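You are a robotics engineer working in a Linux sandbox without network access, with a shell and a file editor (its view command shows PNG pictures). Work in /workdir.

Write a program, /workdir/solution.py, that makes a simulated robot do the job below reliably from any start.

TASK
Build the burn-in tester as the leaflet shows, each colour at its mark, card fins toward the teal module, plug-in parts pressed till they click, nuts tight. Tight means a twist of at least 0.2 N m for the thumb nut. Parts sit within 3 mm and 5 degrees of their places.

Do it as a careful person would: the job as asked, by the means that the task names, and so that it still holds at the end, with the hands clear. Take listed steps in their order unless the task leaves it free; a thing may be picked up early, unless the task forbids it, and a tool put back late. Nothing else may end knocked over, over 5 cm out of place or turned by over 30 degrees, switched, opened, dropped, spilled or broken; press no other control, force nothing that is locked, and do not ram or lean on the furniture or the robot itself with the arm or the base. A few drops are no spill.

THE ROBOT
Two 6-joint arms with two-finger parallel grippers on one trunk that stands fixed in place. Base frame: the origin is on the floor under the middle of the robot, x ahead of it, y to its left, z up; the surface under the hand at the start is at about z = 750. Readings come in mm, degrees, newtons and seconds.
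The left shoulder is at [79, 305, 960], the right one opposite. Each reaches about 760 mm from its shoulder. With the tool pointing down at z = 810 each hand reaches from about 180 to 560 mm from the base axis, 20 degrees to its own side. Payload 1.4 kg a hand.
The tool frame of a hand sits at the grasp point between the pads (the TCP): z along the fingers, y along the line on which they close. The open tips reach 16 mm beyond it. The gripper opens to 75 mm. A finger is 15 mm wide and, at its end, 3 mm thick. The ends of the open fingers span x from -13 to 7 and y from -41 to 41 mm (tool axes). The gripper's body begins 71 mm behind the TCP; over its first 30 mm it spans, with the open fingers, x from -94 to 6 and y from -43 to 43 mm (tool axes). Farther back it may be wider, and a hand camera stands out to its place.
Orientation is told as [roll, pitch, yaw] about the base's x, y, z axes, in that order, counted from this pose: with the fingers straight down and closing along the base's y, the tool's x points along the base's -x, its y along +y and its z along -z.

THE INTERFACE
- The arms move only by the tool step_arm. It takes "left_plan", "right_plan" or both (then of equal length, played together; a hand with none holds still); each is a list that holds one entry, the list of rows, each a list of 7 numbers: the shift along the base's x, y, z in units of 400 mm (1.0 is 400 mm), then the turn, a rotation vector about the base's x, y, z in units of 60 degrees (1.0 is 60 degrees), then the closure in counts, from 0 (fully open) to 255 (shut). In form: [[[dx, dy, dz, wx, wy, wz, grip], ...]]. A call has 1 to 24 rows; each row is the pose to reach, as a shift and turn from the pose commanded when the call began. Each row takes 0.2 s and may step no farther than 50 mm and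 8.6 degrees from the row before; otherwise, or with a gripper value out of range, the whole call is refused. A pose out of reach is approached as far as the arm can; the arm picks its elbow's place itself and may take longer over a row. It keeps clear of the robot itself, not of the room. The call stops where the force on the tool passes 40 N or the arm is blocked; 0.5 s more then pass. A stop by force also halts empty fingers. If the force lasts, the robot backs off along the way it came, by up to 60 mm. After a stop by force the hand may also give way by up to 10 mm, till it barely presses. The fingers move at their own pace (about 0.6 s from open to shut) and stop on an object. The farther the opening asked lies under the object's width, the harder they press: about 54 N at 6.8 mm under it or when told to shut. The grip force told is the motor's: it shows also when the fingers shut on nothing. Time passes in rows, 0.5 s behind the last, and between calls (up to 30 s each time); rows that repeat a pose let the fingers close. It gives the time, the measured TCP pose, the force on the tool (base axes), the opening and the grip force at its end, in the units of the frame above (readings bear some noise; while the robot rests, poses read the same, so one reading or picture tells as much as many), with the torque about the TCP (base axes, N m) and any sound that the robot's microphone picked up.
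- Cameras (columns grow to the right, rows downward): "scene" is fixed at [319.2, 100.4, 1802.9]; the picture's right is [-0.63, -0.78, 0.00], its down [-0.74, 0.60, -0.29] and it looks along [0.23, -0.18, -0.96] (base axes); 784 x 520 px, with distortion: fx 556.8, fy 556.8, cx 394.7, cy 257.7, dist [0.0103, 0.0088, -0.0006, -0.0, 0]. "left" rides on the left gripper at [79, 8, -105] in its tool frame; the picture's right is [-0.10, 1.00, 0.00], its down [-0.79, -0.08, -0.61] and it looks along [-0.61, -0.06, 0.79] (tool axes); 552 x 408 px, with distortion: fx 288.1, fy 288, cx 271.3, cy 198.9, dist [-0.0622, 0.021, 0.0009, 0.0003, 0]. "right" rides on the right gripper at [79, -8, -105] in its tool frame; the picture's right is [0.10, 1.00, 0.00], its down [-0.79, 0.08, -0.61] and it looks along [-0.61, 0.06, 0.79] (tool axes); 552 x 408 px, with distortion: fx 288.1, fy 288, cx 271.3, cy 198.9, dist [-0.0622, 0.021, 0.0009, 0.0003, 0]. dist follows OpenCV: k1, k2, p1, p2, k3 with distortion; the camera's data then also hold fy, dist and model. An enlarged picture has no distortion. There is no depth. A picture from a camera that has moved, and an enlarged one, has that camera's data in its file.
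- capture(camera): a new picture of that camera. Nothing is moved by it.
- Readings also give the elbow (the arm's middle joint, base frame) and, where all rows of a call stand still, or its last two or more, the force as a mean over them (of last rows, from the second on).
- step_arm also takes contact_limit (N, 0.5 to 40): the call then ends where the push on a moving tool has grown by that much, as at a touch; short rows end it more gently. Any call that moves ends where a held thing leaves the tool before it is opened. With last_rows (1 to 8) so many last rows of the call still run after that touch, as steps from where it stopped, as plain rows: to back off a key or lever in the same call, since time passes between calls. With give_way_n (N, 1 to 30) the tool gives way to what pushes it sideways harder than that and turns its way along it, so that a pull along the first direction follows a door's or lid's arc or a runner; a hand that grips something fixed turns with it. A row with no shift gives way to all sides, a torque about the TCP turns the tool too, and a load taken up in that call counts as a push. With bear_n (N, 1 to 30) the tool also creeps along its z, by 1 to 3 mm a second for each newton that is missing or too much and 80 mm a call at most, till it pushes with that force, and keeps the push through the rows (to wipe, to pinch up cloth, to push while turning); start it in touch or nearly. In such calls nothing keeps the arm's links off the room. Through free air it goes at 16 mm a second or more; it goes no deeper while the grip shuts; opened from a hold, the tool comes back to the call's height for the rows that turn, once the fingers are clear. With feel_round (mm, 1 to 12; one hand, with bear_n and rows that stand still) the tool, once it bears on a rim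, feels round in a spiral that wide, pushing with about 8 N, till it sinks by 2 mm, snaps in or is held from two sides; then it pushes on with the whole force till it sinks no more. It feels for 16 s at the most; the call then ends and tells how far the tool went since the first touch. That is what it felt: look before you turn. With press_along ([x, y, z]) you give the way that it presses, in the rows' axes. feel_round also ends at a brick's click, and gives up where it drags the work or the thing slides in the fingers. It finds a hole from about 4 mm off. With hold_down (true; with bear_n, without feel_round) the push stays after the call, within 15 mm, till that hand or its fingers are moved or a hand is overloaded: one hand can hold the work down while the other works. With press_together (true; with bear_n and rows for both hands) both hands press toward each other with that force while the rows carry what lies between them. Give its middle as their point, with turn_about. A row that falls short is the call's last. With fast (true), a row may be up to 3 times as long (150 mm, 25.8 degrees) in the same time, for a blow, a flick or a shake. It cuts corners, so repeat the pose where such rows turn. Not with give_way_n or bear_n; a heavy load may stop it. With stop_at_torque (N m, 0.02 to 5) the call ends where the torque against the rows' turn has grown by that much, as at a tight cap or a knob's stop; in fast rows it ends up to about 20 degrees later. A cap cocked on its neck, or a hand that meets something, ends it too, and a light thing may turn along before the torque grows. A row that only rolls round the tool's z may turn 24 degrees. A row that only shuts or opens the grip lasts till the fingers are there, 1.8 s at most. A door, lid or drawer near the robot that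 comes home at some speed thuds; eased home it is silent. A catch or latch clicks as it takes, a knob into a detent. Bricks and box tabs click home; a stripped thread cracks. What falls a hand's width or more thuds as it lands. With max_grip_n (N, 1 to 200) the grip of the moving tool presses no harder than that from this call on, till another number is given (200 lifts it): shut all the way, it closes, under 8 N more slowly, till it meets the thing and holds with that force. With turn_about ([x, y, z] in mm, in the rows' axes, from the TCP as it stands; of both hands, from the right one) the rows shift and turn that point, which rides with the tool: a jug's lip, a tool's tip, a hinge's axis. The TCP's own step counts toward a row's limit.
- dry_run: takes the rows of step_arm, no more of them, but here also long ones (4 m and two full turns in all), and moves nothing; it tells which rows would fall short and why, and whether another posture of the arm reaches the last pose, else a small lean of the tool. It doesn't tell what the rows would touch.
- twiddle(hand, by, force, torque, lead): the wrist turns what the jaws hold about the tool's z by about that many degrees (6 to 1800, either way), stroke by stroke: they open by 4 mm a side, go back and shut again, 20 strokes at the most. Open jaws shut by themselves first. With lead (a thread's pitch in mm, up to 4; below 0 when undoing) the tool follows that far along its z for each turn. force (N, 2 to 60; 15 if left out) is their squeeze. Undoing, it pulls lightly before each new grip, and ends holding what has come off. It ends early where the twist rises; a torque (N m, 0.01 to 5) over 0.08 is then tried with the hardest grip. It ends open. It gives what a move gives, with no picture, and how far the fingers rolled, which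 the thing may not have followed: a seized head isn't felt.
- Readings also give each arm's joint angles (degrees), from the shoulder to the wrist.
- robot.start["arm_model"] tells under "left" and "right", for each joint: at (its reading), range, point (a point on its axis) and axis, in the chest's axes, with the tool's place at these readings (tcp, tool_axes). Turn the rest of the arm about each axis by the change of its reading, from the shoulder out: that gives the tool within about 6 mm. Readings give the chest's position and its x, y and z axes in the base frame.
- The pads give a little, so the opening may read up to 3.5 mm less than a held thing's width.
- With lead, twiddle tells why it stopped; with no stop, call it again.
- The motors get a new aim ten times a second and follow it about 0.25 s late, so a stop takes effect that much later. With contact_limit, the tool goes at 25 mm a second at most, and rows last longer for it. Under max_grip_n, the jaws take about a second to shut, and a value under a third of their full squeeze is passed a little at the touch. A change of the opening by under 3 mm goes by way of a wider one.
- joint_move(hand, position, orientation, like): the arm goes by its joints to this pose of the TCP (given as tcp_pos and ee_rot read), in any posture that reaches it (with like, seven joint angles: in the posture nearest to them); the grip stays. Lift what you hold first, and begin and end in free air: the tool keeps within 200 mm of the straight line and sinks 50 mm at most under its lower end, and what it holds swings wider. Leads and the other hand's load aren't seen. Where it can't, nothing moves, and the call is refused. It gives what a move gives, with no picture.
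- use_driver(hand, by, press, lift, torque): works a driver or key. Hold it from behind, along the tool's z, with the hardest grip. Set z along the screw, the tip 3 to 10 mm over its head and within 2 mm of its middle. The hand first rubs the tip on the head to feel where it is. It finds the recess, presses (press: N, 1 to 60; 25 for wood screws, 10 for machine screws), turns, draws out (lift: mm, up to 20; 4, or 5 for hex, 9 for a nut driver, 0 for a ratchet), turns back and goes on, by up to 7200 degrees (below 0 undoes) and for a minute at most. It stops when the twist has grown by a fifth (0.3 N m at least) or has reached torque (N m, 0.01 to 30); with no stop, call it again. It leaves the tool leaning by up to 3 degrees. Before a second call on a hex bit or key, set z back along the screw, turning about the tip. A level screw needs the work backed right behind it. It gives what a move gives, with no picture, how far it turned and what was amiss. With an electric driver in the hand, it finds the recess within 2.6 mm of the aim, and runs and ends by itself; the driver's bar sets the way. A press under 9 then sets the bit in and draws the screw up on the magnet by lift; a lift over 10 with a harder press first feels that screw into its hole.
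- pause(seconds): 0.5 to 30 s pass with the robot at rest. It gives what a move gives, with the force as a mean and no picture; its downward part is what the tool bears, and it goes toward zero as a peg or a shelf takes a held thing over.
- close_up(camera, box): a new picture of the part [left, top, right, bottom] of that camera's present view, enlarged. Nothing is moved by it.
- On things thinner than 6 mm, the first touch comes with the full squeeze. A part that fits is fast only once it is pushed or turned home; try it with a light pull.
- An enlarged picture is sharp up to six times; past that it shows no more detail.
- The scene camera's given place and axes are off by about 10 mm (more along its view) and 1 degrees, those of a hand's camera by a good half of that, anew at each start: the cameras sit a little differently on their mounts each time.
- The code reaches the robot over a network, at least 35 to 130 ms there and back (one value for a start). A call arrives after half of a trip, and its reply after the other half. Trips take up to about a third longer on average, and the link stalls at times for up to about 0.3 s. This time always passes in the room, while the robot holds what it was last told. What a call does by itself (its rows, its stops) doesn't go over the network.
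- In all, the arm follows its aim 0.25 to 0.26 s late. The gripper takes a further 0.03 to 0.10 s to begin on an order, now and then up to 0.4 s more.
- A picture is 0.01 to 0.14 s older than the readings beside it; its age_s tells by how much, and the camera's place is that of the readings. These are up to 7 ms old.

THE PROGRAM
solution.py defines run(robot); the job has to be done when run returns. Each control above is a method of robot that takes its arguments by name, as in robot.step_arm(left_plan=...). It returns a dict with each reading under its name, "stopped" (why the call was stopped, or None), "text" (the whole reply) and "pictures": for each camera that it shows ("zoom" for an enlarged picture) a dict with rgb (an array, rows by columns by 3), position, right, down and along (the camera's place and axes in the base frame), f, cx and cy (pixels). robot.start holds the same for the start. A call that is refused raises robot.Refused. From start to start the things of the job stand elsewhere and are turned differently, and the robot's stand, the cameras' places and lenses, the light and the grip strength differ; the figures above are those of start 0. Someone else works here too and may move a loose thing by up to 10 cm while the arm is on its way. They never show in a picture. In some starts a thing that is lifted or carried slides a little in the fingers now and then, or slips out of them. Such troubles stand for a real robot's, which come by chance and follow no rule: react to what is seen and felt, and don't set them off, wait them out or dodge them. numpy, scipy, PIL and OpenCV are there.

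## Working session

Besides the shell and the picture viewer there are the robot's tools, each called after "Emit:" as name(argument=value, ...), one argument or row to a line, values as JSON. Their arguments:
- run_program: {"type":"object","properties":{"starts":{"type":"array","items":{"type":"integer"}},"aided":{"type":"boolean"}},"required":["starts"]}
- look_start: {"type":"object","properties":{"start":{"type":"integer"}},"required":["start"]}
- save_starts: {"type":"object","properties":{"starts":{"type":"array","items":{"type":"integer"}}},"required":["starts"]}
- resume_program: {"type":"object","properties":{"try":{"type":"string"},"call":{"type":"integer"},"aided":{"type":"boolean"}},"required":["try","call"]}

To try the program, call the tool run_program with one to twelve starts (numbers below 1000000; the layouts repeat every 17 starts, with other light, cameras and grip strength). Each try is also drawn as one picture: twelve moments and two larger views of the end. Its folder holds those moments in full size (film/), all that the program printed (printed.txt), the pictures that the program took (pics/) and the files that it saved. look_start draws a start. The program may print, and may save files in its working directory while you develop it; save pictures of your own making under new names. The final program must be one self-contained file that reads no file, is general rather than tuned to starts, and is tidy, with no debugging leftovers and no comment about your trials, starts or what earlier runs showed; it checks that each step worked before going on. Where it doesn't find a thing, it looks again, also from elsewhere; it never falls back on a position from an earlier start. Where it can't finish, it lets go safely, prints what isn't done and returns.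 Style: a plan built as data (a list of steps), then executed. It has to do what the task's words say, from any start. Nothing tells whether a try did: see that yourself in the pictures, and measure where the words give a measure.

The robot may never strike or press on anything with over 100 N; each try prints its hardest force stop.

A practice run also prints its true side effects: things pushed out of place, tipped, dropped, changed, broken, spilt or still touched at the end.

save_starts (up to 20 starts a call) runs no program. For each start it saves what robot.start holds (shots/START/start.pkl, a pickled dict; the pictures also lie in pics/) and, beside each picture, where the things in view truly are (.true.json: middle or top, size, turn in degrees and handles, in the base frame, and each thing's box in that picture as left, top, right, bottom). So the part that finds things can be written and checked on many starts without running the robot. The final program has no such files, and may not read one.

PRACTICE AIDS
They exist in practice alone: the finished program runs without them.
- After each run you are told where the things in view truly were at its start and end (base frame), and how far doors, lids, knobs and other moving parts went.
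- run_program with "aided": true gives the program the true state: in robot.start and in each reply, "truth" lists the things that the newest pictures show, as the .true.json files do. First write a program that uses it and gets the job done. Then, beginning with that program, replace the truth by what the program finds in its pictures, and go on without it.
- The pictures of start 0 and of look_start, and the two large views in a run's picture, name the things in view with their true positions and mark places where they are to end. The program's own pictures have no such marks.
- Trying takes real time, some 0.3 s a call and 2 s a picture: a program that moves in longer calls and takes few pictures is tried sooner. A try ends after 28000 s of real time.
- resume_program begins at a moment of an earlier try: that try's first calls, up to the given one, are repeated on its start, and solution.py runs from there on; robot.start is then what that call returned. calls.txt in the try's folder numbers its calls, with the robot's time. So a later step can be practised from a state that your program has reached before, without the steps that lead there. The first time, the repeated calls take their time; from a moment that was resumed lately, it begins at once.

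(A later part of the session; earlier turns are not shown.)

```bash
cd /workdir; cat src/j_survey.py
```

```text
# ---------------------------------------------------------------- finding things on the table

BENCH = np.array([(200, -600), (850, 440)])
LOOKS = {'pcb': 'pcb', 'black': 'dark', 'card': 'dark', 'teal': 'teal', 'grey': 'grey', 'steel': 'grey',
         'blue': 'blue', 'brass': 'brass', **dict.fromkeys(('purple', 'red', 'orange', 'yellow', 'green'), 'gaudy')}
MISTAKEN = {'navy': ('blue', 'dark', 'grey'), 'black': ('grey',), 'post': ('grey',), 'pcb': ('gaudy', 'teal'), 'teal': ('gaudy',),
            'yellow': ('brass',), 'orange': ('brass',), 'brass': ('gaudy',)}  # what else a paint may pass for
BORNE_OUT = 0.6  # how much its edges have to add to the least match of a thing's colours
FAIR, SURE = 1.9, 2.7  # how well a fallen part has to match to count as found, and to end the search at once


def colour_maps(view):
    """For each way that a thing can look, how much each pixel of the view looks that way."""
    hue, saturation, value = np.moveaxis(cv2.cvtColor(view.smooth / 255, cv2.COLOR_RGB2HSV), 2, 0)

    def ramp(values, zero, one):
        return np.clip((values - zero) / (one - zero), 0, 1)

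    def near(wanted, width):
        return ramp(np.abs(wrap(hue - wanted)), 1.5 * width, width)

    wooden = (near(42, 18) > 0.5) & (saturation > 0.1) & (value > 0.35)
    tint, light = (np.median(channel[wooden]) if wooden.any() else 1.0 for channel in (saturation, value))
    vivid, bright, glare = ramp(saturation, 0.28, 0.45) * ramp(value, 0.1, 0.2), value / light, ramp(value, 0.9, 0.97)
    maps = {'pcb': near(140, 22) * vivid, 'teal': near(180, 13) * vivid, 'blue': near(225, 14) * ramp(saturation, 0.4, 0.55),
            'gaudy': ramp(saturation - near(42, 18) * (tint - 0.1), 0.2, 0.35) * ramp(bright, 0.35, 0.55) * (1 - near(205, 30)),
            'dark': ramp(bright, 0.6, 0.45) * ramp(saturation * bright, 0.22, 0.14),
            'grey': np.maximum(near(215, 50), ramp(saturation, 0.12, 0.06) * (1 - glare))
            * ramp(saturation, 0.38, 0.28) * ramp(bright, 0.35, 0.5),
            'brass': near(42, 12) * ramp(saturation, tint + 0.1, tint + 0.2) * ramp(bright, 1.0, 0.85)}
    maps['wood'] = near(42, 18) * ramp(saturation + 0.05 * glare, 0.04, 0.1) * ramp(bright, 0.45, 0.65) * (1 - maps['brass'])
    return {name: m.astype(np.float32) for name, m in maps.items()}


def paint_over(view, bodies, corner, size):
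    """Which paint (1 + its index) covers each pixel of a window of the view."""
    canvas, solids = np.zeros(size[::-1], np.uint8), []
    ring = np.array([(np.cos(a), np.sin(a), z) for a in np.arange(12) * np.pi / 6 for z in (-1, 1)])
    for shape, place in bodies:
        for lo, hi, axis, paint in zip(shape.lo, shape.hi, shape.axis, shape.paint):
            points = apply(place, (lo + hi) / 2 + (ring if axis == 2 else CUBE) * (hi - lo) / 2)
            solids.append((points[:, 2].max(), paint, points))
    for _, paint, points in sorted(solids, key=lambda solid: solid[0]):
        outline = cv2.convexHull(np.rint(8 * (view.project(points) - corner)).astype(np.int32))
        cv2.fillConvexPoly(canvas, outline, int(paint) + 1, shift=3)
    return canvas


def match_colours(view, maps, bodies, place, slack):
    """Slides the bodies (given in the frame of place) by up to slack mm to where the colours suit them best."""
    placed = [(shape, place @ offset) for shape, offset in bodies]
    pixels = view.project(np.concatenate([apply(p, shape.corners) for shape, p in placed]))
    scale = view.f / norm(place[:3, 3] - view.pose[:3, 3])
    rim, slack = int(6 * scale) + 1, int(slack * scale) + 1
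    corner = pixels.min(0).astype(int) - rim
    size = np.minimum(pixels.max(0).astype(int) + rim + 1 - corner, 2 * view.size)
    canvas = paint_over(view, placed, corner, size)
    halo = cv2.dilate(canvas, np.ones((2 * rim - 1,) * 2, np.uint8)) > 0
    halo &= canvas == 0
    weights = {'wood': 0.4 * halo / max(halo.sum(), 1)}
    for index in np.unique(canvas[canvas > 0]):
        look = LOOKS.get(PAINTS[index - 1])
        if look:
            weights[look] = weights.get(look, 0) + (canvas == index)
    total = sum(np.sqrt(w.sum()) for look, w in weights.items() if look != 'wood') + 1e-6
    score = 0
    for look, weight in weights.items():
        if look != 'wood':
            weight = np.sqrt(weight.sum()) / total * (weight / weight.sum() - 0.5 * halo / max(halo.sum(), 1))
        window = cv2.warpAffine(maps[look], np.c_[np.eye(2), slack - corner], tuple(map(int, size + 2 * slack)))
        score = score + cv2.matchTemplate(window, weight.astype(np.float32), cv2.TM_CCORR)
    _, best, _, spot = cv2.minMaxLoc(score)
    middle = apply(placed[0][1], placed[0][0].middle)
    return best / 1.4, shifted(place, view.on_plane(view.project(middle) + spot - slack, middle[2])[0] - middle)


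def seeds(view, maps, thing, count):
    """Places where a patch like the thing stands out most."""
    looks, width, height = thing.cue[:3]
    scale = view.f / norm(view.pose[:3, 3] - (550, -100, TABLE))
    blur, found = max(0.8, width * scale / 3), []
    image = sum(maps[look] for look in looks or [LOOKS.get(thing.paint, 'grey')])
    image = cv2.GaussianBlur(image, (0, 0), blur) - 0.8 * cv2.blur(image, (int(9 * blur),) * 2)
    for _ in range(count):
        _, peak, _, spot = cv2.minMaxLoc(image)
        if peak > 0.04:
            cv2.circle(image, spot, int(max(width, 25) * scale), 0, -1)
            found.append(view.on_plane(np.array(spot, float), TABLE + height)[0, :2])
    return found


def bench_maps(view):
    """The colour maps of a whole view, without what lies beyond the bench and bulky things that reach into it."""
    maps = colour_maps(view)
    area = np.zeros_like(view.blind)
    corners = view.project([(x, y, TABLE) for x in BENCH[:, 0] for y in BENCH[:, 1]])
    cv2.fillConvexPoly(area, cv2.convexHull(np.clip(corners, -9999, 9999).astype(np.int32)), 1)
    radius = 65 * view.f / norm(view.pose[:3, 3] - (550, -100, TABLE))
    foreign = cv2.blur(maps['wood'] + maps['pcb'], (int(radius / 2),) * 2) < 0.5
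    cores = cv2.connectedComponents((cv2.distanceTransform(foreign.astype(np.uint8), cv2.DIST_L2, 5) > radius).astype(np.uint8))[1]
    outlying = np.isin(cores, cores[(area == 0) & (cores > 0)])
    bulky = cv2.distanceTransform(1 - outlying.astype(np.uint8), cv2.DIST_L2, 5) < radius + 2
    return {look: image * (area & ~bulky & (view.blind == 0)) for look, image in maps.items()}


def erase(view, maps, bodies):
    """Takes things that are accounted for out of the maps."""
    covered = cv2.dilate(paint_over(view, bodies, (0, 0), view.size), np.ones((3, 3), np.uint8)) > 0
    for look, image in maps.items():
        image[covered] = 0.7 * (look == 'wood')


def best_matches(view, maps, bodies, places, slack, count=1):
    """Score and pose of the few best matches that are turned clearly otherwise than each other."""
    found = []
    for score, place in sorted((match_colours(view, maps, bodies, place, slack) for place in places), key=itemgetter(0), reverse=True):
        if len(found) < count and all(norm(rotvec(place @ inv(other))) > 30 for _, other in found):
            found.append((score, place))
    return found


def locate(cell, thing, look, view, maps, spread=(2, 2, 1.5, 0.3, 0.3, 3)):
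    """The pose of a thing, with what stands in it, at the likeliest spot that a close-up bears out; and that close-up."""
    bodies = [(thing.shape, np.eye(4))] + [(part.shape, part.slot) for part in cell.contents(thing)]
    shape, cue, before = joined(bodies), thing.cue, 0.0 if thing.pose is None else yaw_of(thing.pose)
    yaws = np.arange(-84, 90, 12) * (thing.kind != 'nut')
    spots = seeds(view, maps, thing, 9) + thing.traces
    options = [best_matches(view, maps, bodies, [flat(*spot, yaw) for yaw in set(yaws)], cue.slack)[0] for spot in spots]
    if thing.pose is not None:
        score, place = match_colours(view, maps, bodies, thing.pose, 8)
        options.append((score + 0.08, place))
    best = 0.0, None
    for rough, spot in sorted(options, key=itemgetter(0), reverse=True)[:3]:
        if rough < 0.3 or best[0] > rough + 0.55:
            break
        close = look(apply(spot, shape.middle + CUBE * ((shape.high - shape.low) / 2 + 25)))
        turns = set(yaws / 3) if max(shape.high) > 65 else set(yaws) | set(yaws + 6 * yaws.any())
        for score, place in best_matches(close, colour_maps(close), bodies, [turned(spot, yaw) for yaw in turns], 12, 3):
            if score < cue.least or score < best[0] - 0.9:
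                break
            fit = search_shape([close], shape, place, scatter(spread), good=0.6, tries=5)
            log('  locate', thing.name, rough, score, fit.share, fit.count, fit.merit, between(flat(0, 0), fit.pose))
            keep('locate ' + thing.name, close, bodies=[(shape, fit.pose)])
            place = turned(fit.pose, 180 * round((before - yaw_of(fit.pose)) / 180))
            best = max(best, (score + fit.merit, (place, close)), key=itemgetter(0))
    return best[1] if best[0] > cue.least + BORNE_OUT else (None, None)


def best_order(paints, colours):
    """The order of the paints that suits the colours best; colours that are not numbers have no say."""
    def hue(colour):
        return np.divide(colour, np.sum(colour) + 1.0)

    misfit = {paint: np.nan_to_num([norm(hue(COLOURS[paint]) - hue(c)) for c in colours]) for paint in paints}
    return min(permutations(paints), key=lambda order: sum(misfit[paint][k] for k, paint in enumerate(order)))


def sort_contents(cell, holder, view):
    """Tells by their colours which part stands in which of a holder's slots; false if the view shows too few of them."""
    parts = cell.contents(holder)
    if len({part.paint for part in parts}) < 2:
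        return True
    slots = [part.slot for part in parts]
    colours = view.colours(np.array([apply(part.pose, Z * part.shape.high[2]) for part in parts]), [])
    for slot, paint in zip(slots, best_order([part.paint for part in parts], colours)):
        part = next(part for part in parts if part.paint == paint)
        parts.remove(part)
        part.slot = slot
    cell.put(holder, holder.pose)
    return np.isnan(colours[:, 0]).sum() < 2


def search(cell, look, things, known):
    """Looks for the things with one camera; gives those that it did not find."""
    view, missing = look(), []
    maps = bench_maps(view)
    keep('whole', view)
    erase(view, maps, [t.body for lead in known for t in (lead, *cell.contents(lead))])
    for thing in things:
        place, close = locate(cell, thing, look, view, maps)
        if place is None:
            missing.append(thing)
            continue
        level = flat(*place[:2, 3], yaw_of(place) * (thing.kind != 'nut'))
        if thing is not cell.chassis:
            cell.put(thing, level)
            if not sort_contents(cell, thing, close):
                missing.append(thing)
        elif norm(between(thing.pose, level) * (1, 1, 0, 0, 0, 2)) > 7:
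            cell.put(thing, level)
            cell.loosen_chassis(5, 1.5)
        erase(view, maps, [t.body for t in (thing, *cell.contents(thing))])
    return missing


def lookouts(cell):
    """Gives one way of looking over the bench after another, and takes a hand to where it looks from."""
    cell.park()
    if cell.scene_serves:
        yield cell.overview
    for x, y, yaw, tilt in ((340, 260, 0, 15), (470, 260, 15, 15), (260, 300, 0, 0), (300, 200, 50, 5)):
        for arm, side in ((cell.arms['right'], -1), (cell.arms['left'], 1)):
            cell.park(arm)
            arm.travel(arm.eased(pose((x, side * y, TABLE + 270), aim(-side * yaw, tilt))))
            yield arm.look


def unexplained(view, maps, bodies):
    """The colour maps, damped wherever the bodies account for a look."""
    canvas = paint_over(view, bodies, (0, 0), view.size)
    rim = np.ones((3 + 2 * int(view.f / norm(view.pose[:3, 3] - (450, 0, TABLE))),) * 2, np.uint8)
    for look, image in maps.items():
        own = np.isin(canvas, [1 + k for k, paint in enumerate(PAINTS) if look in (LOOKS.get(paint), *MISTAKEN.get(paint, ()))])
        image[cv2.dilate(own.astype(np.uint8), rim) > 0] *= 0.35
    return maps


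def likely_spots(cell, part, look):
    """Where a fallen part seems to lie in one camera's view, the likeliest spot first."""
    view, known, bodies = look(), cell.bodies(part), [(part.shape, np.eye(4))]
    maps, reach = unexplained(view, bench_maps(view), known), norm(part.shape.high - part.shape.low) / 2
    keep('whole for ' + part.name, view, others=known)

    def matched(view, maps, spot, step, slack):
        places = [flat(*spot, yaw, TABLE + 5) @ lie for lie in part.lies for yaw in range(0, 360, step)]
        score, place = best_matches(view, maps, bodies, places, slack)[0]
        middle = apply(place, part.shape.middle)
        return score - min(0.25, min(norm(middle[:2] - trace) for trace in part.traces) / 1000), middle

    options = [matched(view, maps, spot, 20, reach) for spot in seeds(view, maps, part, 8) + part.traces]
    found = []
    for _, spot in sorted(options, key=itemgetter(0), reverse=True):
        if len(found) < 4 and all(norm(spot - other) > reach for _, other in found):
            close = look(spot + CUBE * (reach + 60, reach + 60, 0))
            found.append(matched(close, unexplained(close, colour_maps(close), known), spot[:2], 12, 15))
    log(' spots', part.name, *[x for option in found for x in option])
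    return [spot for score, spot in sorted(found, key=itemgetter(0), reverse=True) if score > 0.1]


def crossing(views, points):
    """The point nearest to the lines from each view's camera through its point, and how far it is from them."""
    eyes = [view.pose[:3, 3] for view in views]
    across = [np.eye(3) - np.outer(point - eye, point - eye) / norm(point - eye) ** 2 for eye, point in zip(eyes, points)]
    middle = np.linalg.solve(sum(across) + 1e-3 * np.eye(3), sum((a + 1e-3 * np.eye(3) / 2) @ point for a, point in zip(across, points)))
    return middle, sum(norm(a @ (middle - point)) for a, point in zip(across, points))


def match_anyhow(part, views, spot, known):
    """How well a part that lies anyhow near the spot matches two views, and its pose."""
    shape, reach = part.shape, norm(part.shape.high - part.shape.low) / 2
    maps = [unexplained(view, colour_maps(view), known) for view in views]

    def matched(turn, spot, slack):
        place = pose(spot, turn) @ pose(-shape.middle)
        scores, places = zip(*(match_colours(view, m, [(shape, np.eye(4))], place, slack) for view, m in zip(views, maps)))
        middle, miss = crossing(views, [apply(place, shape.middle) for place in places])
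        return sum(scores) - miss / (4 * reach), turn, middle

    turns = [rot(Z * yaw) @ lie[:3, :3] for lie in part.lies for yaw in range(0, 360, 10)]
    turns += list(Rotation.random(400, random_state=0).as_matrix())
    spot = max((matched(turn, spot, 30) for turn in turns[::9]), key=itemgetter(0))[2]
    leaders, rng = [], np.random.default_rng(0)
    for option in sorted((matched(turn, spot, 5 + reach / 3) for turn in turns), key=itemgetter(0), reverse=True):
        turn = part.handiest(pose(turn=option[1]))
        if all(norm(rotvec(turn @ inv(other))) > 25 for other, _ in leaders):
            leaders.append((turn, option))
        if len(leaders) == 6:
            break
    best = 0.0, None
    for _, option in leaders:
        for spread in np.geomspace(10, 2, 40):
            option = max(option, matched(rot(rng.normal(0, spread, 3)) @ option[1], option[2], 4), key=itemgetter(0))
        score, place = option[0], pose(option[2], option[1]) @ pose(-shape.middle)
        covariance = scatter((2, 2, 2, 4, 4, 4), place, place @ pose(shape.middle))
        fits = [search_shape([view], shape, place, covariance, known, tries=4) for view in views]
        twist = between(fits[0].pose, fits[1].pose)
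        middle = crossing(views, [apply(fit.pose, shape.middle) for fit in fits])[0]
        place = pose(middle, rot(twist[3:] / 2) @ fits[0].pose[:3, :3]) @ pose(-shape.middle)
        unsupported = abs(clearance(apply(place, shape.points), known))
        merit = score + fits[0].share + fits[1].share - norm(twist[3:]) / 50 - min(0.5, max(0.0, unsupported - 2) / 10)
        log('  anyhow', part.name, merit, score, fits[0].share, fits[1].share, twist, between(flat(0, 0), place))
        if clearance(apply(place, [part.core]), known) > 0:
            best = max(best, (merit, place), key=itemgetter(0))
    return best


def examine(cell, part, spot):
    """Looks at a spot from two sides with the nearer hand; gives how well a fallen part matches there, and its pose."""
    arm, views = min(cell.arms.values(), key=lambda arm: norm(spot[:2] - arm.chain.base)), []
    dx, dy = spot[:2] - arm.chain.base
    cell.park(arm)
    arm.opening = OPEN
    for side in (-45, 45):
        turn = aim(np.degrees(np.arctan2(dy, dx)) + side, np.clip((np.hypot(dx, dy) - 420) / 6, 0, 45))
        arm.travel(arm.raised(pose(spot, turn) @ pose(-Z * 140)))
        views.append(arm.look(spot + CUBE * (20 + norm(part.shape.high - part.shape.low)) * (1, 1, 0.3), 6))
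        keep('examine ' + part.name, views[-1], arm, spot=spot, others=cell.bodies(part), truth=getattr(cell.robot, 'truth', None))
    return match_anyhow(part, views, spot, cell.bodies(part))


def sight_anyhow(cell, part, look):
    """How well a part that may lie anyhow matches at the likeliest spots of one camera's view, and its pose."""
    best = 0.0, None
    for spot in likely_spots(cell, part, look)[:3]:
        if best[0] < SURE:
            best = max(best, examine(cell, part, spot), key=itemgetter(0))
    return best[0], best[1] if best[1] is None else part.settled(part.handiest(best[1]))


def rested(shape, place, bodies):
    """The pose in which a flat thing comes to rest on the bodies and the table when it is let down at this place."""
    level, (x, y, _) = flat(*place[:2, 3], yaw_of(place)), shape.high - 1
    underside = np.mgrid[-x:x:9j, -y:y:60j, 0:1].reshape(3, -1).T
    sky = apply(level, Z * 20000)
    rays = (apply(level, underside) - sky) / 20000
    depths = [other.cast(apply(inv(at), sky), rays @ at[:3, :3])[0] for other, at in bodies]
    heights = np.maximum(20000 - np.min(depths, axis=0), 0)
    across, along, height = linprog(Z, -(underside + Z), -heights, bounds=(None, None)).x
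    return level @ pose(Z * height, rot(np.degrees(np.arctan((along, -across, 0)))))


def sight_flat(cell, part, look):
    """How well a part that is too long and flat to tumble matches in one camera's view, and its pose."""
    view, known, fits = look(), cell.bodies(part), []
    keep('whole for ' + part.name, view, others=known)
    seen, close = locate(cell, part, look, view, bench_maps(view), (3, 3, 10, 2, 2, 3))
    if seen is None:
        return 0.0, None
    for height in (0, 6, 12, 30, 50, 70):
        place = pose(close.on_plane(close.project(apply(seen, part.core)), TABLE + height + part.core[2])[0], seen[:3, :3])
        for spread in (2, 1):
            place = rested(part.shape, place, known)
            fit = search_shape([close], part.shape, place, scatter((spread, spread, 0.5, 0.5, 1.5, spread), place), known, tries=2)
            place = fit.pose
        log('  rested', height, fit.merit, between(flat(0, 0), place))
        fits.append(fit)
    best = max(fits, key=lambda fit: fit.merit - 0.5 * (1 - fit.pose[2, 2]))
    return 3 * best.merit, best.pose


def recover(cell, part):
    """Finds a part that has fallen or been upset."""
    if part.pose is not None:
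        part.leave(part.pose, lost=True)
    for look in lookouts(cell):
        merit, place = (sight_flat if part.kind == 'bar' else sight_anyhow)(cell, part, look)
        if merit > FAIR:
            part.pose, part.misses = place, 0
            log(' FOUND', part.name, merit, apply(part.pose, part.shape.middle), part.pose[2, :3])
            return cell.park()
    raise Trouble(f'the {part.name} is nowhere to be seen')


def survey(cell):
    """Finds all that is not in a hand or a holder, from as many places as it takes."""
    free = [thing for thing in cell.things if thing.holder is not cell.chassis and all(thing is not arm.held for arm in cell.arms.values())]
    fallen = [part for part in free if part.misses > (not part.astray)]
    lying = [part for part in free if part.astray and part not in fallen]
    things = [thing for thing in free if thing.holder is None and thing not in fallen + lying]
    missing = things
    for look in lookouts(cell):
        missing = search(cell, look, missing, [thing for thing in things + lying if thing not in missing])
        if not any(thing.pose is None or thing.grips or cell.contents(thing) for thing in missing):
            break
    for thing in missing:
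        if thing.pose is None:
            raise Trouble(f'the {thing.name} is nowhere to be seen')
    for part in fallen:
        recover(cell, part)


def measure_bench(cell):
    """Notes the bench's front edge, and takes its right edge for a wall."""
    arm = cell.arms['right']
    cell.park(arm)
    arm.travel(arm.eased(pose((260, -330, TABLE + 220), aim(0, -10))))
    view = arm.look()
    grid = np.moveaxis(np.mgrid[100:420:4, -760:-100:4, TABLE:TABLE + 1], 0, -1)[:, :, 0]
    pixels = view.project(grid).astype(np.float32)
    shown = view.sees(pixels)
    wood = shown & (cv2.remap(colour_maps(view)['wood'], pixels[..., 0], pixels[..., 1], cv2.INTER_LINEAR) > 0.5)
    cell.front, right = grid[(*(np.argmax(wood.sum(axis) > 0.25 * shown.sum(axis) + 2) for axis in (1, 0)), slice(2))]
    keep('bench', view, arm)
    log('bench', cell.front, right)
    if wood.sum() < 0.2 * shown.sum():
        raise Trouble('the bench is not to be made out')
    cell.walls = [(Shape([box('grey', (0, 1000), (-300, 0), (0, 500))], 100), flat(0, right - 5))]
    arm.wall = right - 5


def spot_chassis(cell, look):
    """The chassis' pose by a camera whose place is only roughly known, or None."""
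    view = look()
    keep('whole for chassis', view)
    spread = (6, 6, 12, 0.8, 0.8, 3) if look == cell.overview else (10, 10, 14, 2.5, 2.5, 3)
    return locate(cell, cell.chassis, look, view, bench_maps(view), spread)[0]


def find_chassis(cell):
    """Finds the chassis, and by it the errors of the arms and the cameras; reads its marks."""
    for look in lookouts(cell):
        seen = spot_chassis(cell, look)
        if seen is not None:
            break
    else:
        raise Trouble('the chassis is nowhere to be seen')
    cell.scene_serves = look == cell.overview
    cell.put(cell.chassis, flat(*seen[:2, 3], yaw_of(seen)))
    cell.loosen_chassis(*((10, 1) if cell.scene_serves else (25, 3)))
    colours = {kind: [] for kind in MARKS}
    for arm, side in ((cell.arms['right'], -1), (cell.arms['left'], 1)):
        cell.park(arm)
        sightings = 0
        for x, y, z, yaw, tilt in ((-190, 110, 140, -35, 5), (-130, 20, 130, 10, 25), (-70, 130, 150, -60, 25)):
            arm.travel(arm.eased(cell.chassis.pose @ pose((x, side * y, z), aim(side * yaw, tilt)), 15))
            if not sightings and not arm.find_fingers():
                continue
            view = arm.look()
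            if cell.sight_chassis(arm, view):
                sightings += 1
                for kind, points in MARKS.items():
                    colours[kind].append(view.colours(apply(cell.chassis.pose, points), [cell.chassis.body]))
        if sightings < 2:
            raise Trouble(f'the {arm.side} hand camera does not make out the chassis')
    for kind, samples in colours.items():
        cell.marks[kind] = best_order(KIT_PAINTS[kind], np.ma.median(np.ma.masked_invalid(samples), axis=0).filled(np.nan))
    log('marks', cell.marks)
    cell.chassis.shape = chassis_shape(cell.marks)
    if cell.scene_serves:
        cell.park()
        again = spot_chassis(cell, look)
        if again is None or norm(between(seen, again)[:2]) > 6:
            raise Trouble('the chassis has moved')
        cell.scene.pose = cell.chassis.pose @ inv(again) @ cell.scene.pose
    log('chassis', between(flat(0, 0), cell.chassis.pose), between(cell.given_scene, cell.scene.pose))
```

```bash
cd /workdir; cat src/k_skills.py src/m_run.py
```

```text
# ---------------------------------------------------------------- taking and moving things

RESTING = (4, 4, 1.2, 0.4, 0.4, 3)


def inspect(cell, arm, thing):
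    """Measures a resting thing with the hand camera; its holder and its neighbours there follow."""
    play_room = (1, 1, 1, 2.5, 2.5, 2.5) if thing.astray else np.multiply((0, 0, 0, 2, 1, 0), thing.loose)
    for margin, doubt in ((16, 1), (45, 3)):
        view = arm.look(thing.corners(margin))
        covariance = scatter(np.multiply(RESTING, (doubt, doubt, 1, 1, 1, doubt))) + scatter(play_room, thing.pose)
        fit = search_shape([view], thing.shape, thing.pose, covariance, cell.bodies(thing))
        log('inspect', thing.name, arm.side, fit.share, fit.count, between(thing.pose, fit.pose))
        keep('inspect ' + thing.name, view, arm, bodies=[(thing.shape, fit.pose)], guess=thing.pose, others=cell.bodies(thing))
        if fit.share > 0.45:
            place = thing.settled(fit.pose, 6 if thing.astray else 30)
            if thing.holder:
                cell.put(thing.holder, shifted(thing.holder.pose, place[:3, 3] - thing.pose[:3, 3]))
            cell.put(thing, place)
            return
    raise Trouble(f'the {thing.name} is not where it was')


def approach(cell, thing, grasp):
    """Brings the hand before the thing and measures it from there."""
    arm = grasp.arm
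    cell.park(arm)
    arm.opening = grasp.opening
    arm.travel(thing.pose @ grasp.pose @ pose(-Z * STANDOFF))
    before = thing.pose
    inspect(cell, arm, thing)
    if norm(between(before, thing.pose) * (1, 1, 0, 0, 0, 1)) > 12 * max(1, thing.misses):
        raise Trouble(f'the {thing.name} has moved')


def take_hold(cell, thing, grasp):
    arm = grasp.arm
    approach(cell, thing, grasp)
    goal = thing.pose @ grasp.pose
    for back in (30, 20):
        arm.move(goal @ pose(-Z * (back + 10)), goal @ pose(-Z * back), stride=12)
    arm.move(goal, stride=7, free=not grasp.rough)
    log(' at', between(goal, arm.pose), arm.force)
    if norm(between(goal, arm.pose)[:3] * (1, 1, not grasp.rough)) > 1.5:
        arm.settle(goal, 8 * goal[:3, 2], 1.5, 2)
    arm.grip(0, max_grip_n=200)
    if 1 < arm.gap - grasp.width < 5:  # the fingertips have met the holder
        log(' too low', between(goal, arm.pose), arm.gap)
        arm.grip(grasp.opening)
        arm.settle(shifted(goal, Z * 2), -Z * 5, 1.5, 2)
        arm.grip(0)
    log(' gripped', between(goal, arm.pose), arm.gap)
    if not arm.grips(grasp.width):
        raise Trouble(f'the fingers missed the {thing.name}')


def withdraw(arm, opening):
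    """Opens the fingers and draws the hand back along them."""
    arm.grip(min(OPEN, opening))
    arm.move(arm.pose @ pose(-Z * 20), arm.eased(arm.pose @ pose(-Z * STANDOFF), 10), stride=14)


def pick(cell, part, grasp):
    """Takes the part and lifts it clear."""
    arm = grasp.arm
    part.misses += 1
    take_hold(cell, part, grasp)
    slide = (apply(inv(arm.pose) @ part.pose @ grasp.pose, PAD) - PAD) * (1, 0, 1)
    arm.held, arm.grasp = part, grasp
    arm.in_hand = arm.gripped = shifted(inv(grasp.level), slide)
    part.leave(part.pose)
    lifted = shifted(arm.pose, Z * 28)
    arm.move(lifted, stride=7, free=False)
    if grasp.cant:  # such a grip is less sure, so the part is brought nearer before it goes higher
        arm.move(shifted(lifted, 70 * arm.inward(lifted)), stride=20)
    log(' lifted', arm.gap)


def measure_held(cell, arm, view):
    """Finds how the part lies in the hand: as it was gripped or, if that fits far worse, as it has slid or turned."""
    part, pads, guess = arm.held, arm.pose @ pose(PAD), arm.pose @ arm.gripped
    best = Fit(guess)
    for slide, sag, turn, tries in ((0.7, 1.2, 3 if part.astray else 0.4, 4), (2, 4, 0.4, 6), (2, 4, 6, 8)):
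        covariance = scatter((slide, 0.3, slide, 0.6, turn, 0.6), guess, pads) + scatter((0, 0, sag, 0, 0, 0))
        fit = search_shape([view], part.shape, guess, covariance, cell.bodies(), 0.8, tries)
        log(' in hand' if slide < 1 else '  loose', fit.share, fit.count, between(arm.gripped, inv(arm.pose) @ fit.pose))
        if slide < 1 or (fit.share > 0.7 and fit.count > 1.3 * best.count):
            best = fit
        if best.share > (0.7 if slide < 1 else 0.5):
            break
    if best.share > 0.45:
        arm.in_hand = inv(arm.pose) @ best.pose
        if norm(between(guess, best.pose)) > 5:
            arm.gripped = arm.in_hand


def let_go(arm, spare):
    """Releases the part where it is."""
    part, part.pose = arm.held, arm.pose @ arm.in_hand
    arm.held = None
    withdraw(arm, arm.grasp.width + spare)


def set_down(cell, arm, place):
    """Puts the part in the hand on the table."""
    part, grasp = arm.held, arm.grasp
    goal = place @ grasp.level
    arm.travel(shifted(goal, Z * 25), cell.bodies())
    arm.move(shifted(goal, Z * 8), shifted(goal, Z * 1), stride=5, free=False, force=-2 * Z)
    log(' set down', between(goal, arm.pose), arm.force, arm.gap)
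    arm.relax()
    let_go(arm, grasp.opening - grasp.width)
    part.pose = part.grounded(part.settled(part.pose, 30))


def lay_aside(cell, arm):
    """Puts the part in the hand on a free spot of the table."""
    part, bodies = arm.held, cell.obstacles()
    lie = next(filter(arm.grasp.suits, part.lies), np.eye(4))
    for tried, places in enumerate(free_spots(cell, part, lie, arm.chain.base * (0, 0.8) + (400, 0))):
        for place in places:
            if best_grasp([arm.grasp], [Station(shifted(place, Z * 3), level=True)], bodies)[0] < arm.grasp.cost + 5 + tried:
                return set_down(cell, arm, place)
    raise Trouble(f'there is no room to lay down the {part.name}')


def drag(cell, nut, grasp):
    """Slips one finger under the rim of a nut that is too far off to be gripped, pinches it and draws it nearer."""
    arm = grasp.arm
    approach(cell, nut, grasp)
    goal, inward = nut.pose @ grasp.pose, arm.inward(nut.pose)
    back = goal[:3, 2] * (-1, -1, 0) / norm(goal[:2, 2])
    arm.move(shifted(goal, 26 * back + 14 * Z), stride=10)
    arm.settle(shifted(goal, 12 * back + 6 * Z), -8 * back - 4 * Z, 2)
    log(' over', between(goal, arm.pose))
    arm.move(shifted(goal, 10 * back), stride=3, free=False, force=-1.5 * Z)
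    log(' touch', between(goal, arm.pose), arm.force)
    for beyond in (3, 5.5, 8, 10.5):
        play({arm: arm.commands([shifted(goal, -beyond * back)], 2, bearing=-1.5 * Z)})
        log(' under', between(goal, arm.pose), arm.force)
        if between(goal, arm.pose)[:3] @ back < -0.5:
            break
    arm.grip(0, max_grip_n=20)
    log(' pinched', between(goal, arm.pose), arm.force, arm.gap)
    if arm.gap < grasp.width - 3.5:
        raise Trouble('the fingers missed the nut')
    end = shifted(goal, DRAG * inward)
    arm.move(shifted(goal, 8 * Z), shifted(end, 8 * Z), shifted(end, 3 * Z), stride=5, free=False)
    log(' drawn', between(end, arm.pose), arm.force, arm.gap)
    arm.grip(grasp.opening + 4)
    arm.move(shifted(end, 12 * back + 2 * Z), stride=3, free=False)
    withdraw(arm, grasp.opening + 4)
    cell.put(nut, shifted(nut.pose, DRAG * inward))


def make_room(cell):
    """Slides the fuse strip aside, by no more than it takes, where it narrows the chassis' way too much."""
    strip = cell.of_kind('fuse strip')[0]
    start, least = strip.pose, find_lane(cell)[0]
    outward = Y * np.sign(start[1, 3] - cell.chassis.pose[1, 3])
    options = []
    for shift in range(10, 36, 5) if least < 6 else ():
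        cell.put(strip, shifted(start, shift * outward))
        options.append((min(find_lane(cell)[0], 10) - shift / 100, shift))
    cell.put(strip, start)
    room, shift = max(options, default=(least, 0))
    log('lane', least, room, shift)
    stations = [Station(start), Station(shifted(start, shift * outward))]
    grasp = room > least + 2 and best_grasp(grasps_of(strip, cell.arms.values()), stations, cell.obstacles(strip, *cell.contents(strip)))[1]
    if grasp:
        take_hold(cell, strip, grasp)
        before = grasp.arm.pose
        grasp.arm.move(shifted(before, shift * outward), stride=5, free=False)
        grasp.arm.relax()
        cell.put(strip, grasp.arm.pose @ inv(before) @ strip.pose)
        withdraw(grasp.arm, grasp.opening)


def haul(cell):
    """Takes the chassis by both posts and draws it along the lane."""
    chassis, holds = cell.chassis, {}
    for arm, (x, y) in zip((cell.arms['left'], cell.arms['right']), POSTS):
        tool = arm.eased(chassis.pose @ pose((x, y, 68), aim(-10 * np.sign(y), 30)))
        holds[arm], arm.opening = inv(chassis.pose) @ tool, 40
        if norm(holds[arm][:2, 3] - (x, y)) > 1:
            raise Trouble('the chassis is out of reach')
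        arm.travel(tool @ pose(-Z * 45))
    if not all([cell.sight_chassis(arm, arm.look()) for arm in holds]):
        raise Trouble('the chassis is not where it was')

    def lead(way, **options):
        return move_together({arm: [place @ hold for place in way] for arm, hold in holds.items()}, **options)

    def hands_off():
        return np.mean([between(chassis.pose @ hold, arm.pose)[:3] for arm, hold in holds.items()], axis=0) * (1, 1, 0)

    way = find_lane(cell)[1]
    lead([chassis.pose], stride=15)
    for arm in holds:
        arm.opening = 0
    lead([chassis.pose], free=False)
    log('gaps', [arm.gap for arm in holds], hands_off())
    if not all(arm.grips(11) for arm in holds):
        raise Trouble('the fingers missed the posts')
    cell.loosen_chassis(6, 2)
    cell.put(chassis, way[-1])
    if lead(way, free=False):
        log('lag', hands_off(), [arm.force for arm in holds])
        lead(steps(way[-1], shifted(way[-1], -hands_off()), 3), free=False)
    play({arm: steps(arm.command, arm.strained(arm.reading, np.zeros(3)), 3) for arm in holds})
    cell.put(chassis, shifted(chassis.pose, hands_off()))
    for arm in holds:
        arm.opening = 40
    play({arm: [arm.command] for arm in holds})
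    move_together({arm: [arm.pose @ pose(-Z * 45)] for arm in holds})
    if not all([cell.sight_chassis(arm, arm.look()) for arm in holds]):
        raise Trouble('the chassis did not follow')
    log('chassis', between(flat(0, 0), chassis.pose))


def draw_near(cell):
    """Brings the chassis to where both hands can work on it upright."""
    if cell.chassis.pose[0, 3] > WORK_X + 10:
        make_room(cell)
        haul(cell)
        survey(cell)
    if cell.chassis.pose[0, 3] > WORK_X + 10:
        raise Trouble('the chassis is still too far off')


def fetch(cell, kind, paint, seat):
    """Gets a part for the seat into a hand that can fit it, by way of a nearer place if need be."""
    parts = [part for part in cell.of_kind(kind) if part.holder is not cell.chassis and paint in (None, part.paint)]
    arms = turning_arms(cell, seat) if kind == 'nut' else list(cell.arms.values())
    for _ in range(6):
        goal = Station(cell.chassis.pose @ seat, parts[0].entry + 25, 7, PRESSES[-1] * (kind not in ('bar', 'nut')))
        cost, grasp, part = min(((*best_grasp(grasps_of(part, arms), [Station(part.pose), goal], cell.obstacles(part)), part)
                                 for part in parts), key=itemgetter(0))
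        if grasp:
            log('== ', part.name, grasp.arm.side, grasp.width, grasp.tilt, cost)
            pick(cell, part, grasp)
            return grasp.arm
        parts.sort(key=lambda part: min(norm(part.pose[:2, 3] - arm.chain.base) for arm in cell.arms.values()))
        grasp, place = plan_staging(cell, parts[0], arms, goal)
        if grasp:
            log('== stage', parts[0].name, grasp.arm.side, grasp.tilt, grasp.cant, between(flat(0, 0), place))
            pick(cell, parts[0], grasp)
            set_down(cell, grasp.arm, place)
            continue
        grasp = kind == 'nut' and parts[0].pose[2, 2] > 0.99 and plan_dragging(cell, parts[0])
        if not grasp:
            break
        log('== drag', parts[0].name, grasp.arm.side, grasp.cant)
        drag(cell, parts[0], grasp)
    raise Trouble(f'no hand can bring a {kind} to its seat')


# ---------------------------------------------------------------- the plan

ATTEMPTS = 7
Step = namedtuple('Step', 'title action arguments needs_survey', defaults=((), True))


def make_plan():
    plan = [Step('find the chassis and read its marks', find_chassis, (), False),
            Step('find the edges of the bench', measure_bench, (), False),
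            Step('find the parts', survey, (), False),
            Step('draw the chassis within reach', draw_near)]
    for kind, seats in SEATS.items():
        for index in reversed(range(len(seats))):
            name = f'{kind} {index + 1} of {len(seats)}'
            plan.append(Step('fit ' + name, fit_part, (kind, index)))
            if kind == 'nut':
                plan.append(Step('tighten ' + name, tighten, (index,)))
    return plan + [Step('take the hands away', Cell.park, (), False)]


def clear_hands(cell):
    """Takes both hands off the work and lays down what they hold, unless it can't stand by itself."""
    for arm in cell.arms.values():
        arm.relax()
        if arm.held:
            arm.move(shifted(arm.pose, Z * 30), stride=7, free=False)
            if not arm.held.loose:
                lay_aside(cell, arm)
        elif norm(between(arm.pose, PARKED[arm.side])[:3]) > 50:
            withdraw(arm, arm.opening or arm.gap + 10)


def carry_out(cell, step):
    """Does a step, and after trouble looks round and tries it again; true if it got done."""
    for attempt in range(ATTEMPTS):
        try:
            if attempt:
                clear_hands(cell)
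                if step.needs_survey:
                    survey(cell)
            step.action(cell, *step.arguments)
            return True
        except (Trouble, cell.robot.Refused) as trouble:
            print(f'{step.title}: {trouble}')
            log('TROUBLE', step.title, trouble)
    return False


def give_up(cell):
    """Lays down what a hand still holds and takes the hands away."""
    try:
        clear_hands(cell)
        for arm in cell.arms.values():
            if arm.held:
                lay_aside(cell, arm)
        cell.park()
    except (Trouble, cell.robot.Refused) as trouble:
        print(f'while taking the hands away: {trouble}')


def run(robot):
    cell, plan = Cell(robot), make_plan()
    for number, step in enumerate(plan):
        if not carry_out(cell, step):
            give_up(cell)
            print('Not done: ' + '; '.join(step.title for step in plan[number:]))
            return
    print('The tester is built.')
```

```bash
cd /workdir; cat src/l_fit.py; cat dev/h.py
```

```text
# ---------------------------------------------------------------- fitting parts

STROKE = 96  # the wrist turns a nut from this far on one side of its middle to as far on the other
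LEAD = 0.66  # how far a nut comes down in one stroke
TIGHT = 0.38  # N m, with room for the friction in the reading


def offset_from(cell, arm, seat):
    """The twist from its seat to the part in the hand, in the chassis' axes."""
    return between(seat, inv(cell.chassis.pose) @ arm.pose @ arm.in_hand)


def over_seat(cell, arm, seat, height):
    """The tool's pose with the part in the hand so high over its seat."""
    return shifted(cell.chassis.pose @ seat @ inv(arm.in_hand), Z * height)


def view_held(cell, arm, seat, zoom):
    """One picture that shows how the part lies in the hand and where its seat is."""
    part, guess = arm.held, arm.pose @ arm.in_hand
    view = arm.look(np.r_[apply(guess, part.shape.corners), apply(cell.chassis.pose @ seat, CUBE * (45, 45, 5))], zoom)
    measure_held(cell, arm, view)
    found = cell.sight_chassis(arm, view)
    keep('held ' + part.name, view, arm, bodies=[(part.shape, arm.pose @ arm.in_hand), cell.chassis.body], guess=guess, others=cell.bodies(cell.chassis))
    return found


def carry_over(cell, arm, seat):
    """Brings the part in the hand over its seat, with a look from afar first."""
    entry = arm.held.entry
    over = over_seat(cell, arm, seat, entry) @ pose(turn=rot(Y * max(0, arm.grasp.tilt - 24)))
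    arm.travel(arm.raised(shifted(over, -80 * over[:3, 2] * (1, 1, 0))), cell.bodies())
    if not view_held(cell, arm, seat, 1.2):
        raise Trouble('the chassis is not where it was')
    arm.move(arm.raised(over_seat(cell, arm, seat, entry)), over_seat(cell, arm, seat, entry + 25), stride=25)


def likeliest(arm, missed):
    """Where a seat most likely is, given the offsets at which the part caught on its rim."""
    grid = np.mgrid[-4.8:4.9:0.4, -4.8:4.9:0.4, 0:1].reshape(3, -1).T
    depth = (arm.pose @ arm.camera)[:3, 2] * (1, 1, 0)
    chance = np.exp(-((grid ** 2).sum(1) - 0.55 * (grid @ depth / norm(depth)) ** 2) / 2.4)
    for miss in missed:
        chance *= 1 - 0.92 * np.exp(-(((grid - miss) ** 2).sum(1) / 1.1) ** 2)
    return grid[chance.argmax()]


def seek(cell, arm, seat, enter):
    """Tries the likeliest places round the seat in turn, till enter tells that the part has gone in."""
    carry_over(cell, arm, seat)
    entry, missed = arm.held.entry, []
    while len(missed) < 12:
        arm.move(over_seat(cell, arm, seat, entry + 16), over_seat(cell, arm, seat, entry + 11), stride=10)
        view_held(cell, arm, seat, 2.2)
        wanted = likeliest(arm, missed)
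        arm.settle(shifted(over_seat(cell, arm, seat, entry + 3), wanted), -Z * 6, 0.7)
        aside = offset_from(cell, arm, seat)[:3] * (1, 1, 0)
        log(' settled', wanted, offset_from(cell, arm, seat))
        if enter(cell, arm, shifted(seat, aside)):
            log(' hops', len(missed))
            return
        missed.append(aside)
        arm.move(shifted(arm.pose, Z * (entry + 8 - offset_from(cell, arm, seat)[2])), stride=6, free=False)
    raise Trouble(f'the {arm.held.name} does not go in')


def lower(cell, arm, seat):
    """Lowers the part into its guides; false if it catches on their rim."""
    entry = arm.held.entry
    if entry > 10:
        arm.move(over_seat(cell, arm, seat, entry - 5), stride=3, free=False, force=-3 * Z)
        log(' in', offset_from(cell, arm, seat), arm.force)
        if offset_from(cell, arm, seat)[2] > entry - 4.5:
            return False
    arm.move(over_seat(cell, arm, seat, 0), stride=3, free=False)
    log(' down', offset_from(cell, arm, seat), arm.force, arm.clicks)
    return True


def plug_in(cell, arm, seat):
    """Lowers the part and presses it harder and harder; true once it clicks."""
    part, clicks = arm.held, arm.clicks
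    if not lower(cell, arm, seat):
        return False
    start = arm.pose
    for force in PRESSES:
        if arm.clicks > clicks or not arm.push(-Z * force, start):
            break
        log(' press', offset_from(cell, arm, seat), arm.force, arm.clicks - clicks)
    arm.relax()
    cell.loosen_chassis(1.0, 0.3)
    if arm.clicks == clicks and part.kind == 'fan' and part.astray and offset_from(cell, arm, seat)[2] < 5:
        spin = part.spun(SIDE)
        arm.in_hand, arm.grasp.pose, arm.grasp.level = arm.in_hand @ spin, inv(spin) @ arm.grasp.pose, inv(spin) @ arm.grasp.level
        raise Trouble('the fan is down without a click, so it is tried on another of its edges')
    return arm.clicks > clicks


def lay_on(cell, arm, seat):
    """Lowers the bar over the studs; true once it lies on the posts."""
    if not lower(cell, arm, seat):
        return False
    arm.push(-Z * 4)
    arm.relax()
    log(' laid', offset_from(cell, arm, seat))
    return offset_from(cell, arm, seat)[2] < 4


def stroke(cell, arm, seat, height, count=10):
    """The tool's poses through one stroke that turns a nut on its stud clockwise."""
    stud = cell.chassis.pose @ seat
    outward = stud[:2, 3] - arm.chain.base
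    middle = np.degrees(np.arctan2(outward[1], outward[0]))
    nut = shifted(stud, Z * height)[:3, 3]
    hold = arm.in_hand[:3, 3] if arm.held else inv(Grasp(arm, KINDS['nut'].grips[0], 0, 0).pose)[:3, 3]
    return [pose(nut, aim(middle + yaw, 0)) @ pose(-hold) for yaw in np.linspace(STROKE, -STROKE, count + 1)]


def turning_arms(cell, seat):
    """The arms that can turn a nut on this stud, or else the one that comes nearest to it."""
    rooms = {arm: min(map(arm.room, stroke(cell, arm, seat, 15)[1:-1])) for arm in cell.arms.values()}
    return [arm for arm, room in rooms.items() if room >= min(25, max(rooms.values()))]


def start_thread(cell, arm, seat):
    """Turns the nut on the stud's end under a light push; true if it then withstands a pull."""
    entry = arm.held.entry
    path = stroke(cell, arm, seat, entry - 1, 24)
    arm.move(path[0], stride=3, free=False, force=-2 * Z)
    log(' on', offset_from(cell, arm, seat))
    arm.roll(path[1:], 0, 7, -3 * Z)
    arm.relax()
    low = offset_from(cell, arm, seat)[2]
    arm.push(4 * Z)
    rise = offset_from(cell, arm, seat)[2] - low
    log(' turned', low, rise, arm.gap)
    arm.relax()
    if rise < 4 and low < entry - 1:
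        return True
    arm.move(shifted(arm.pose, Z * 12), stride=6, free=False)
    arm.roll(stroke(cell, arm, seat, entry + 12)[::-1], 0, 12)
    return False


def check_fitted(cell, arm, part):
    """Looks at the chassis and a part on it; gives how far the part is from its seat, or None if it is not seen."""
    view = arm.look(part.corners(30), 2.2)
    cell.sight_chassis(arm, view)
    fit = search_shape([view], part.shape, part.pose, scatter((0.5, 0.5, 2, 2, 2, 1)), cell.bodies(part))
    log(' SEATED', part.name, fit.share, between(part.pose, fit.pose))
    keep('seated ' + part.name, view, arm, bodies=[(part.shape, fit.pose), cell.chassis.body], guess=part.pose, others=cell.bodies(cell.chassis, part))
    return between(part.pose, fit.pose) if fit.share > 0.35 else None


def fit_part(cell, kind, index):
    """Puts a part of the kind, and of the colour of the mark there, into its seat."""
    seat = pose(SEATS[kind][index])
    if kind == 'card' and cell.marks['module'][0] == 'teal':
        seat = turned(seat, 180)
    arm = next((arm for arm in cell.arms.values() if arm.held), None)
    arm = arm or fetch(cell, kind, cell.marks[kind][index] if kind in cell.marks else None, seat)
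    part, goal = arm.held, seat
    if kind == 'nut':
        goal = turned(seat, yaw_of(inv(cell.chassis.pose) @ stroke(cell, arm, seat, 0)[0] @ arm.in_hand))
    seek(cell, arm, goal, {'bar': lay_on, 'nut': start_thread}.get(kind, plug_in))
    let_go(arm, 11 if kind in ('bar', 'nut') else 7)
    part.holder, part.slot = cell.chassis, seat
    cell.put(cell.chassis, cell.chassis.pose)
    if kind != 'nut':
        check_fitted(cell, arm, part)
    report(cell, part)


def twist_home(arm):
    """Turns the gripped nut on in small steps with the hardest grip; true once it withstands the full twist."""
    arm.grip(0, max_grip_n=200)
    for _ in range(12):
        log('  twist', yaw_of(arm.pose @ pose(turn=DOWN)), arm.torque, arm.force, arm.gap)
        if arm.torque[2] >= TIGHT or arm.room(arm.pose) < 16:
            break
        arm.twist(max(-0.4, arm.torque[2] - TIGHT - 0.06))
    tight = arm.torque[2] >= TIGHT
    arm.twist(arm.torque[2])
    log('  eased', yaw_of(arm.pose @ pose(turn=DOWN)), arm.torque, arm.force, arm.gap, say(arm))
    return tight


def tighten(cell, index):
    """Runs a nut that has caught its thread down, stroke by stroke, and tightens it."""
    seat = pose(SEATS['nut'][index])
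    nut = min(cell.contents(cell.chassis), key=lambda part: norm(part.slot - seat))
    arm = min(turning_arms(cell, seat), key=lambda arm: norm(between(arm.pose, nut.pose)[:3]))
    cell.park(arm)
    arm.opening = 35
    arm.travel(arm.eased(stroke(cell, arm, seat, 35)[0]))
    if not cell.sight_chassis(arm, arm.look()):
        raise Trouble('the chassis is not where it was')
    arm.move(stroke(cell, arm, seat, 20)[0], stride=12)
    arm.settle(stroke(cell, arm, seat, 1)[0], -Z * 8, 1.2)
    for count in range(16):
        path = stroke(cell, arm, seat, 0.5)
        nut.strokes += 1
        free = arm.roll(path[1:], 0, 20 if nut.strokes < 9 else 6, max_grip_n=18, stop_at_torque=0.17)
        log(' stroke', count, between(path[-1], arm.pose), arm.gap, arm.stopped)
        if not arm.grips(24.5):
            raise Trouble('the fingers missed the nut')
        if not free and twist_home(arm):
            break
        done = np.argmin([norm(between(tool, arm.pose)) for tool in path])
        arm.roll(path[max(done - 1, 0)::-1], 35, 20)
    else:
        raise Trouble('the nut does not get tight')
    withdraw(arm, 40)
    cell.loosen_chassis(2, 1)
    check_fitted(cell, arm, nut)
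from lib import *
import lib,os,re
from lib import _time,_T0
class Proxy:
    """counts calls, writes every call to trace.txt"""
    def __init__(s,robot,n=0): s.r=robot;s.n=n;s.start=robot.start;s.Refused=robot.Refused;s.f=open('trace.txt','w');s.last=robot.start;s.truth=robot.start.get('truth')
    def __getattr__(s,name):
        if name.startswith('__'): raise AttributeError(name)
        def call(**kw):
            s.n+=1
            if _time.time()-_T0>CAP[0]: raise TimeoutError
            o={k:(v if not k.endswith('_plan') else '%d rows to %s'%(len(v[0]),np.round(np.array(v[0][-1])*(400,400,400,60,60,60,1),1).tolist())) for k,v in kw.items()}
            try: r=getattr(s.r,name)(**kw)
            except Exception as e: s.f.write('%d %s %s REFUSED %s\n'%(s.n,name,o,e));s.f.flush();raise
            t=' | '.join(l for l in r.get('text','').split('\n') if not re.match(r'(left_|right_|chest|time|truth|left joints|right joints|stops so far)',l) and 'centre' not in l)
            h='left' if 'left_plan' in kw or kw.get('hand')=='left' else 'right'
            if h+'_tcp_pos' in r and name not in('capture','close_up'): t='t%.1f %s %s F%s T%s g%s/%s '%(r['time'],r[h+'_tcp_pos'],r[h+'_ee_rot'],r[h+'_contact_force'],r[h+'_torque'],r[h+'_finger_gap'],r[h+'_finger_force'])+t;s.last=r
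            else: t=''
            if r.get('truth'): s.truth=r['truth']
            s.f.write('%d %s %s -> %s\n'%(s.n,name,o,t[:700]));s.f.flush();return r
        return call
    def __reduce__(s): return (int,(s.n,))
def checkpoint(c,name):
    pickle.dump(c,open('ck_%s.pkl'%name,'wb'));log('CHECKPOINT',name,c.robot.n)
def restore(robot,run,name):
    c=pickle.load(open('/workdir/runs/%s/ck_%s.pkl'%(run,name),'rb'));c.robot=Proxy(robot,c.robot)
    for a in c.arms.values(): a.robot=c.robot
    for p,q in zip(c.things,make_kit()):
        for k in('grips','entry','turns','tilts','cue','lies','rescues','twins','core','loose'): setattr(p,k,getattr(q,k))
        for k in('astray','traces','misses'): p.__dict__.setdefault(k,getattr(q,k))
    return c
def go(c,first=0,last=99,skip=(),most=0):
    plan=make_plan()[:last];bad=0
    for n,step in list(enumerate(plan))[first:]:
        if n in skip: continue
        log('#### STEP',n,step.title);checkpoint(c,str(n))
        try: ok=carry_out(c,step)
        except TimeoutError: print('TIME CAP',n,step.title);return
        if not ok:
            checkpoint(c,'fail%d'%n);give_up(c);print('NOT DONE',n,step.title);bad+=1
            if bad>most or n<4: return
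    print('done')
class Dropper(Proxy):
    """practice only: opens the fingers for a moment after so many rows"""
    side=None
    def step_arm(s,**kw):
        k=s.side and s.side+'_plan'
        if k in kw:
            rows=[list(r) for r in kw[k][0]]
            if s.rows<len(rows):
                i=s.rows;rows=rows[:i+3]+[list(rows[min(i+2,len(rows)-1)]) for _ in range(4)];rows=rows[:24]
                for r in rows[i:i+2]: r[6]=s.open
                s.side=None;log('DROP at row',i);r=dict(Proxy.__getattr__(s,'step_arm')(**{**kw,k:[rows]}))
                s.cell.arms[k[:-5]].take(r);r['stopped']='the held thing left the tool';return r
            s.rows-=len(rows)
        return Proxy.__getattr__(s,'step_arm')(**kw)
def arm_drop(c,arm,rows): r=c.robot;r.cell=c;r.side=arm.side;r.rows=rows;r.open=255*(1-min(75,arm.gap+9)/75)
def drop_plan(c,wanted):
    """wanted: {(kind, nth pick of the kind): rows after the grip}"""
    old=lib.take_hold;count={}
    def take(cell,thing,grasp):
        old(cell,thing,grasp);n=count[thing.kind]=count.get(thing.kind,0)+1
        if (thing.kind,n) in wanted: arm_drop(cell,grasp.arm,wanted[thing.kind,n])
    lib.take_hold=take
```

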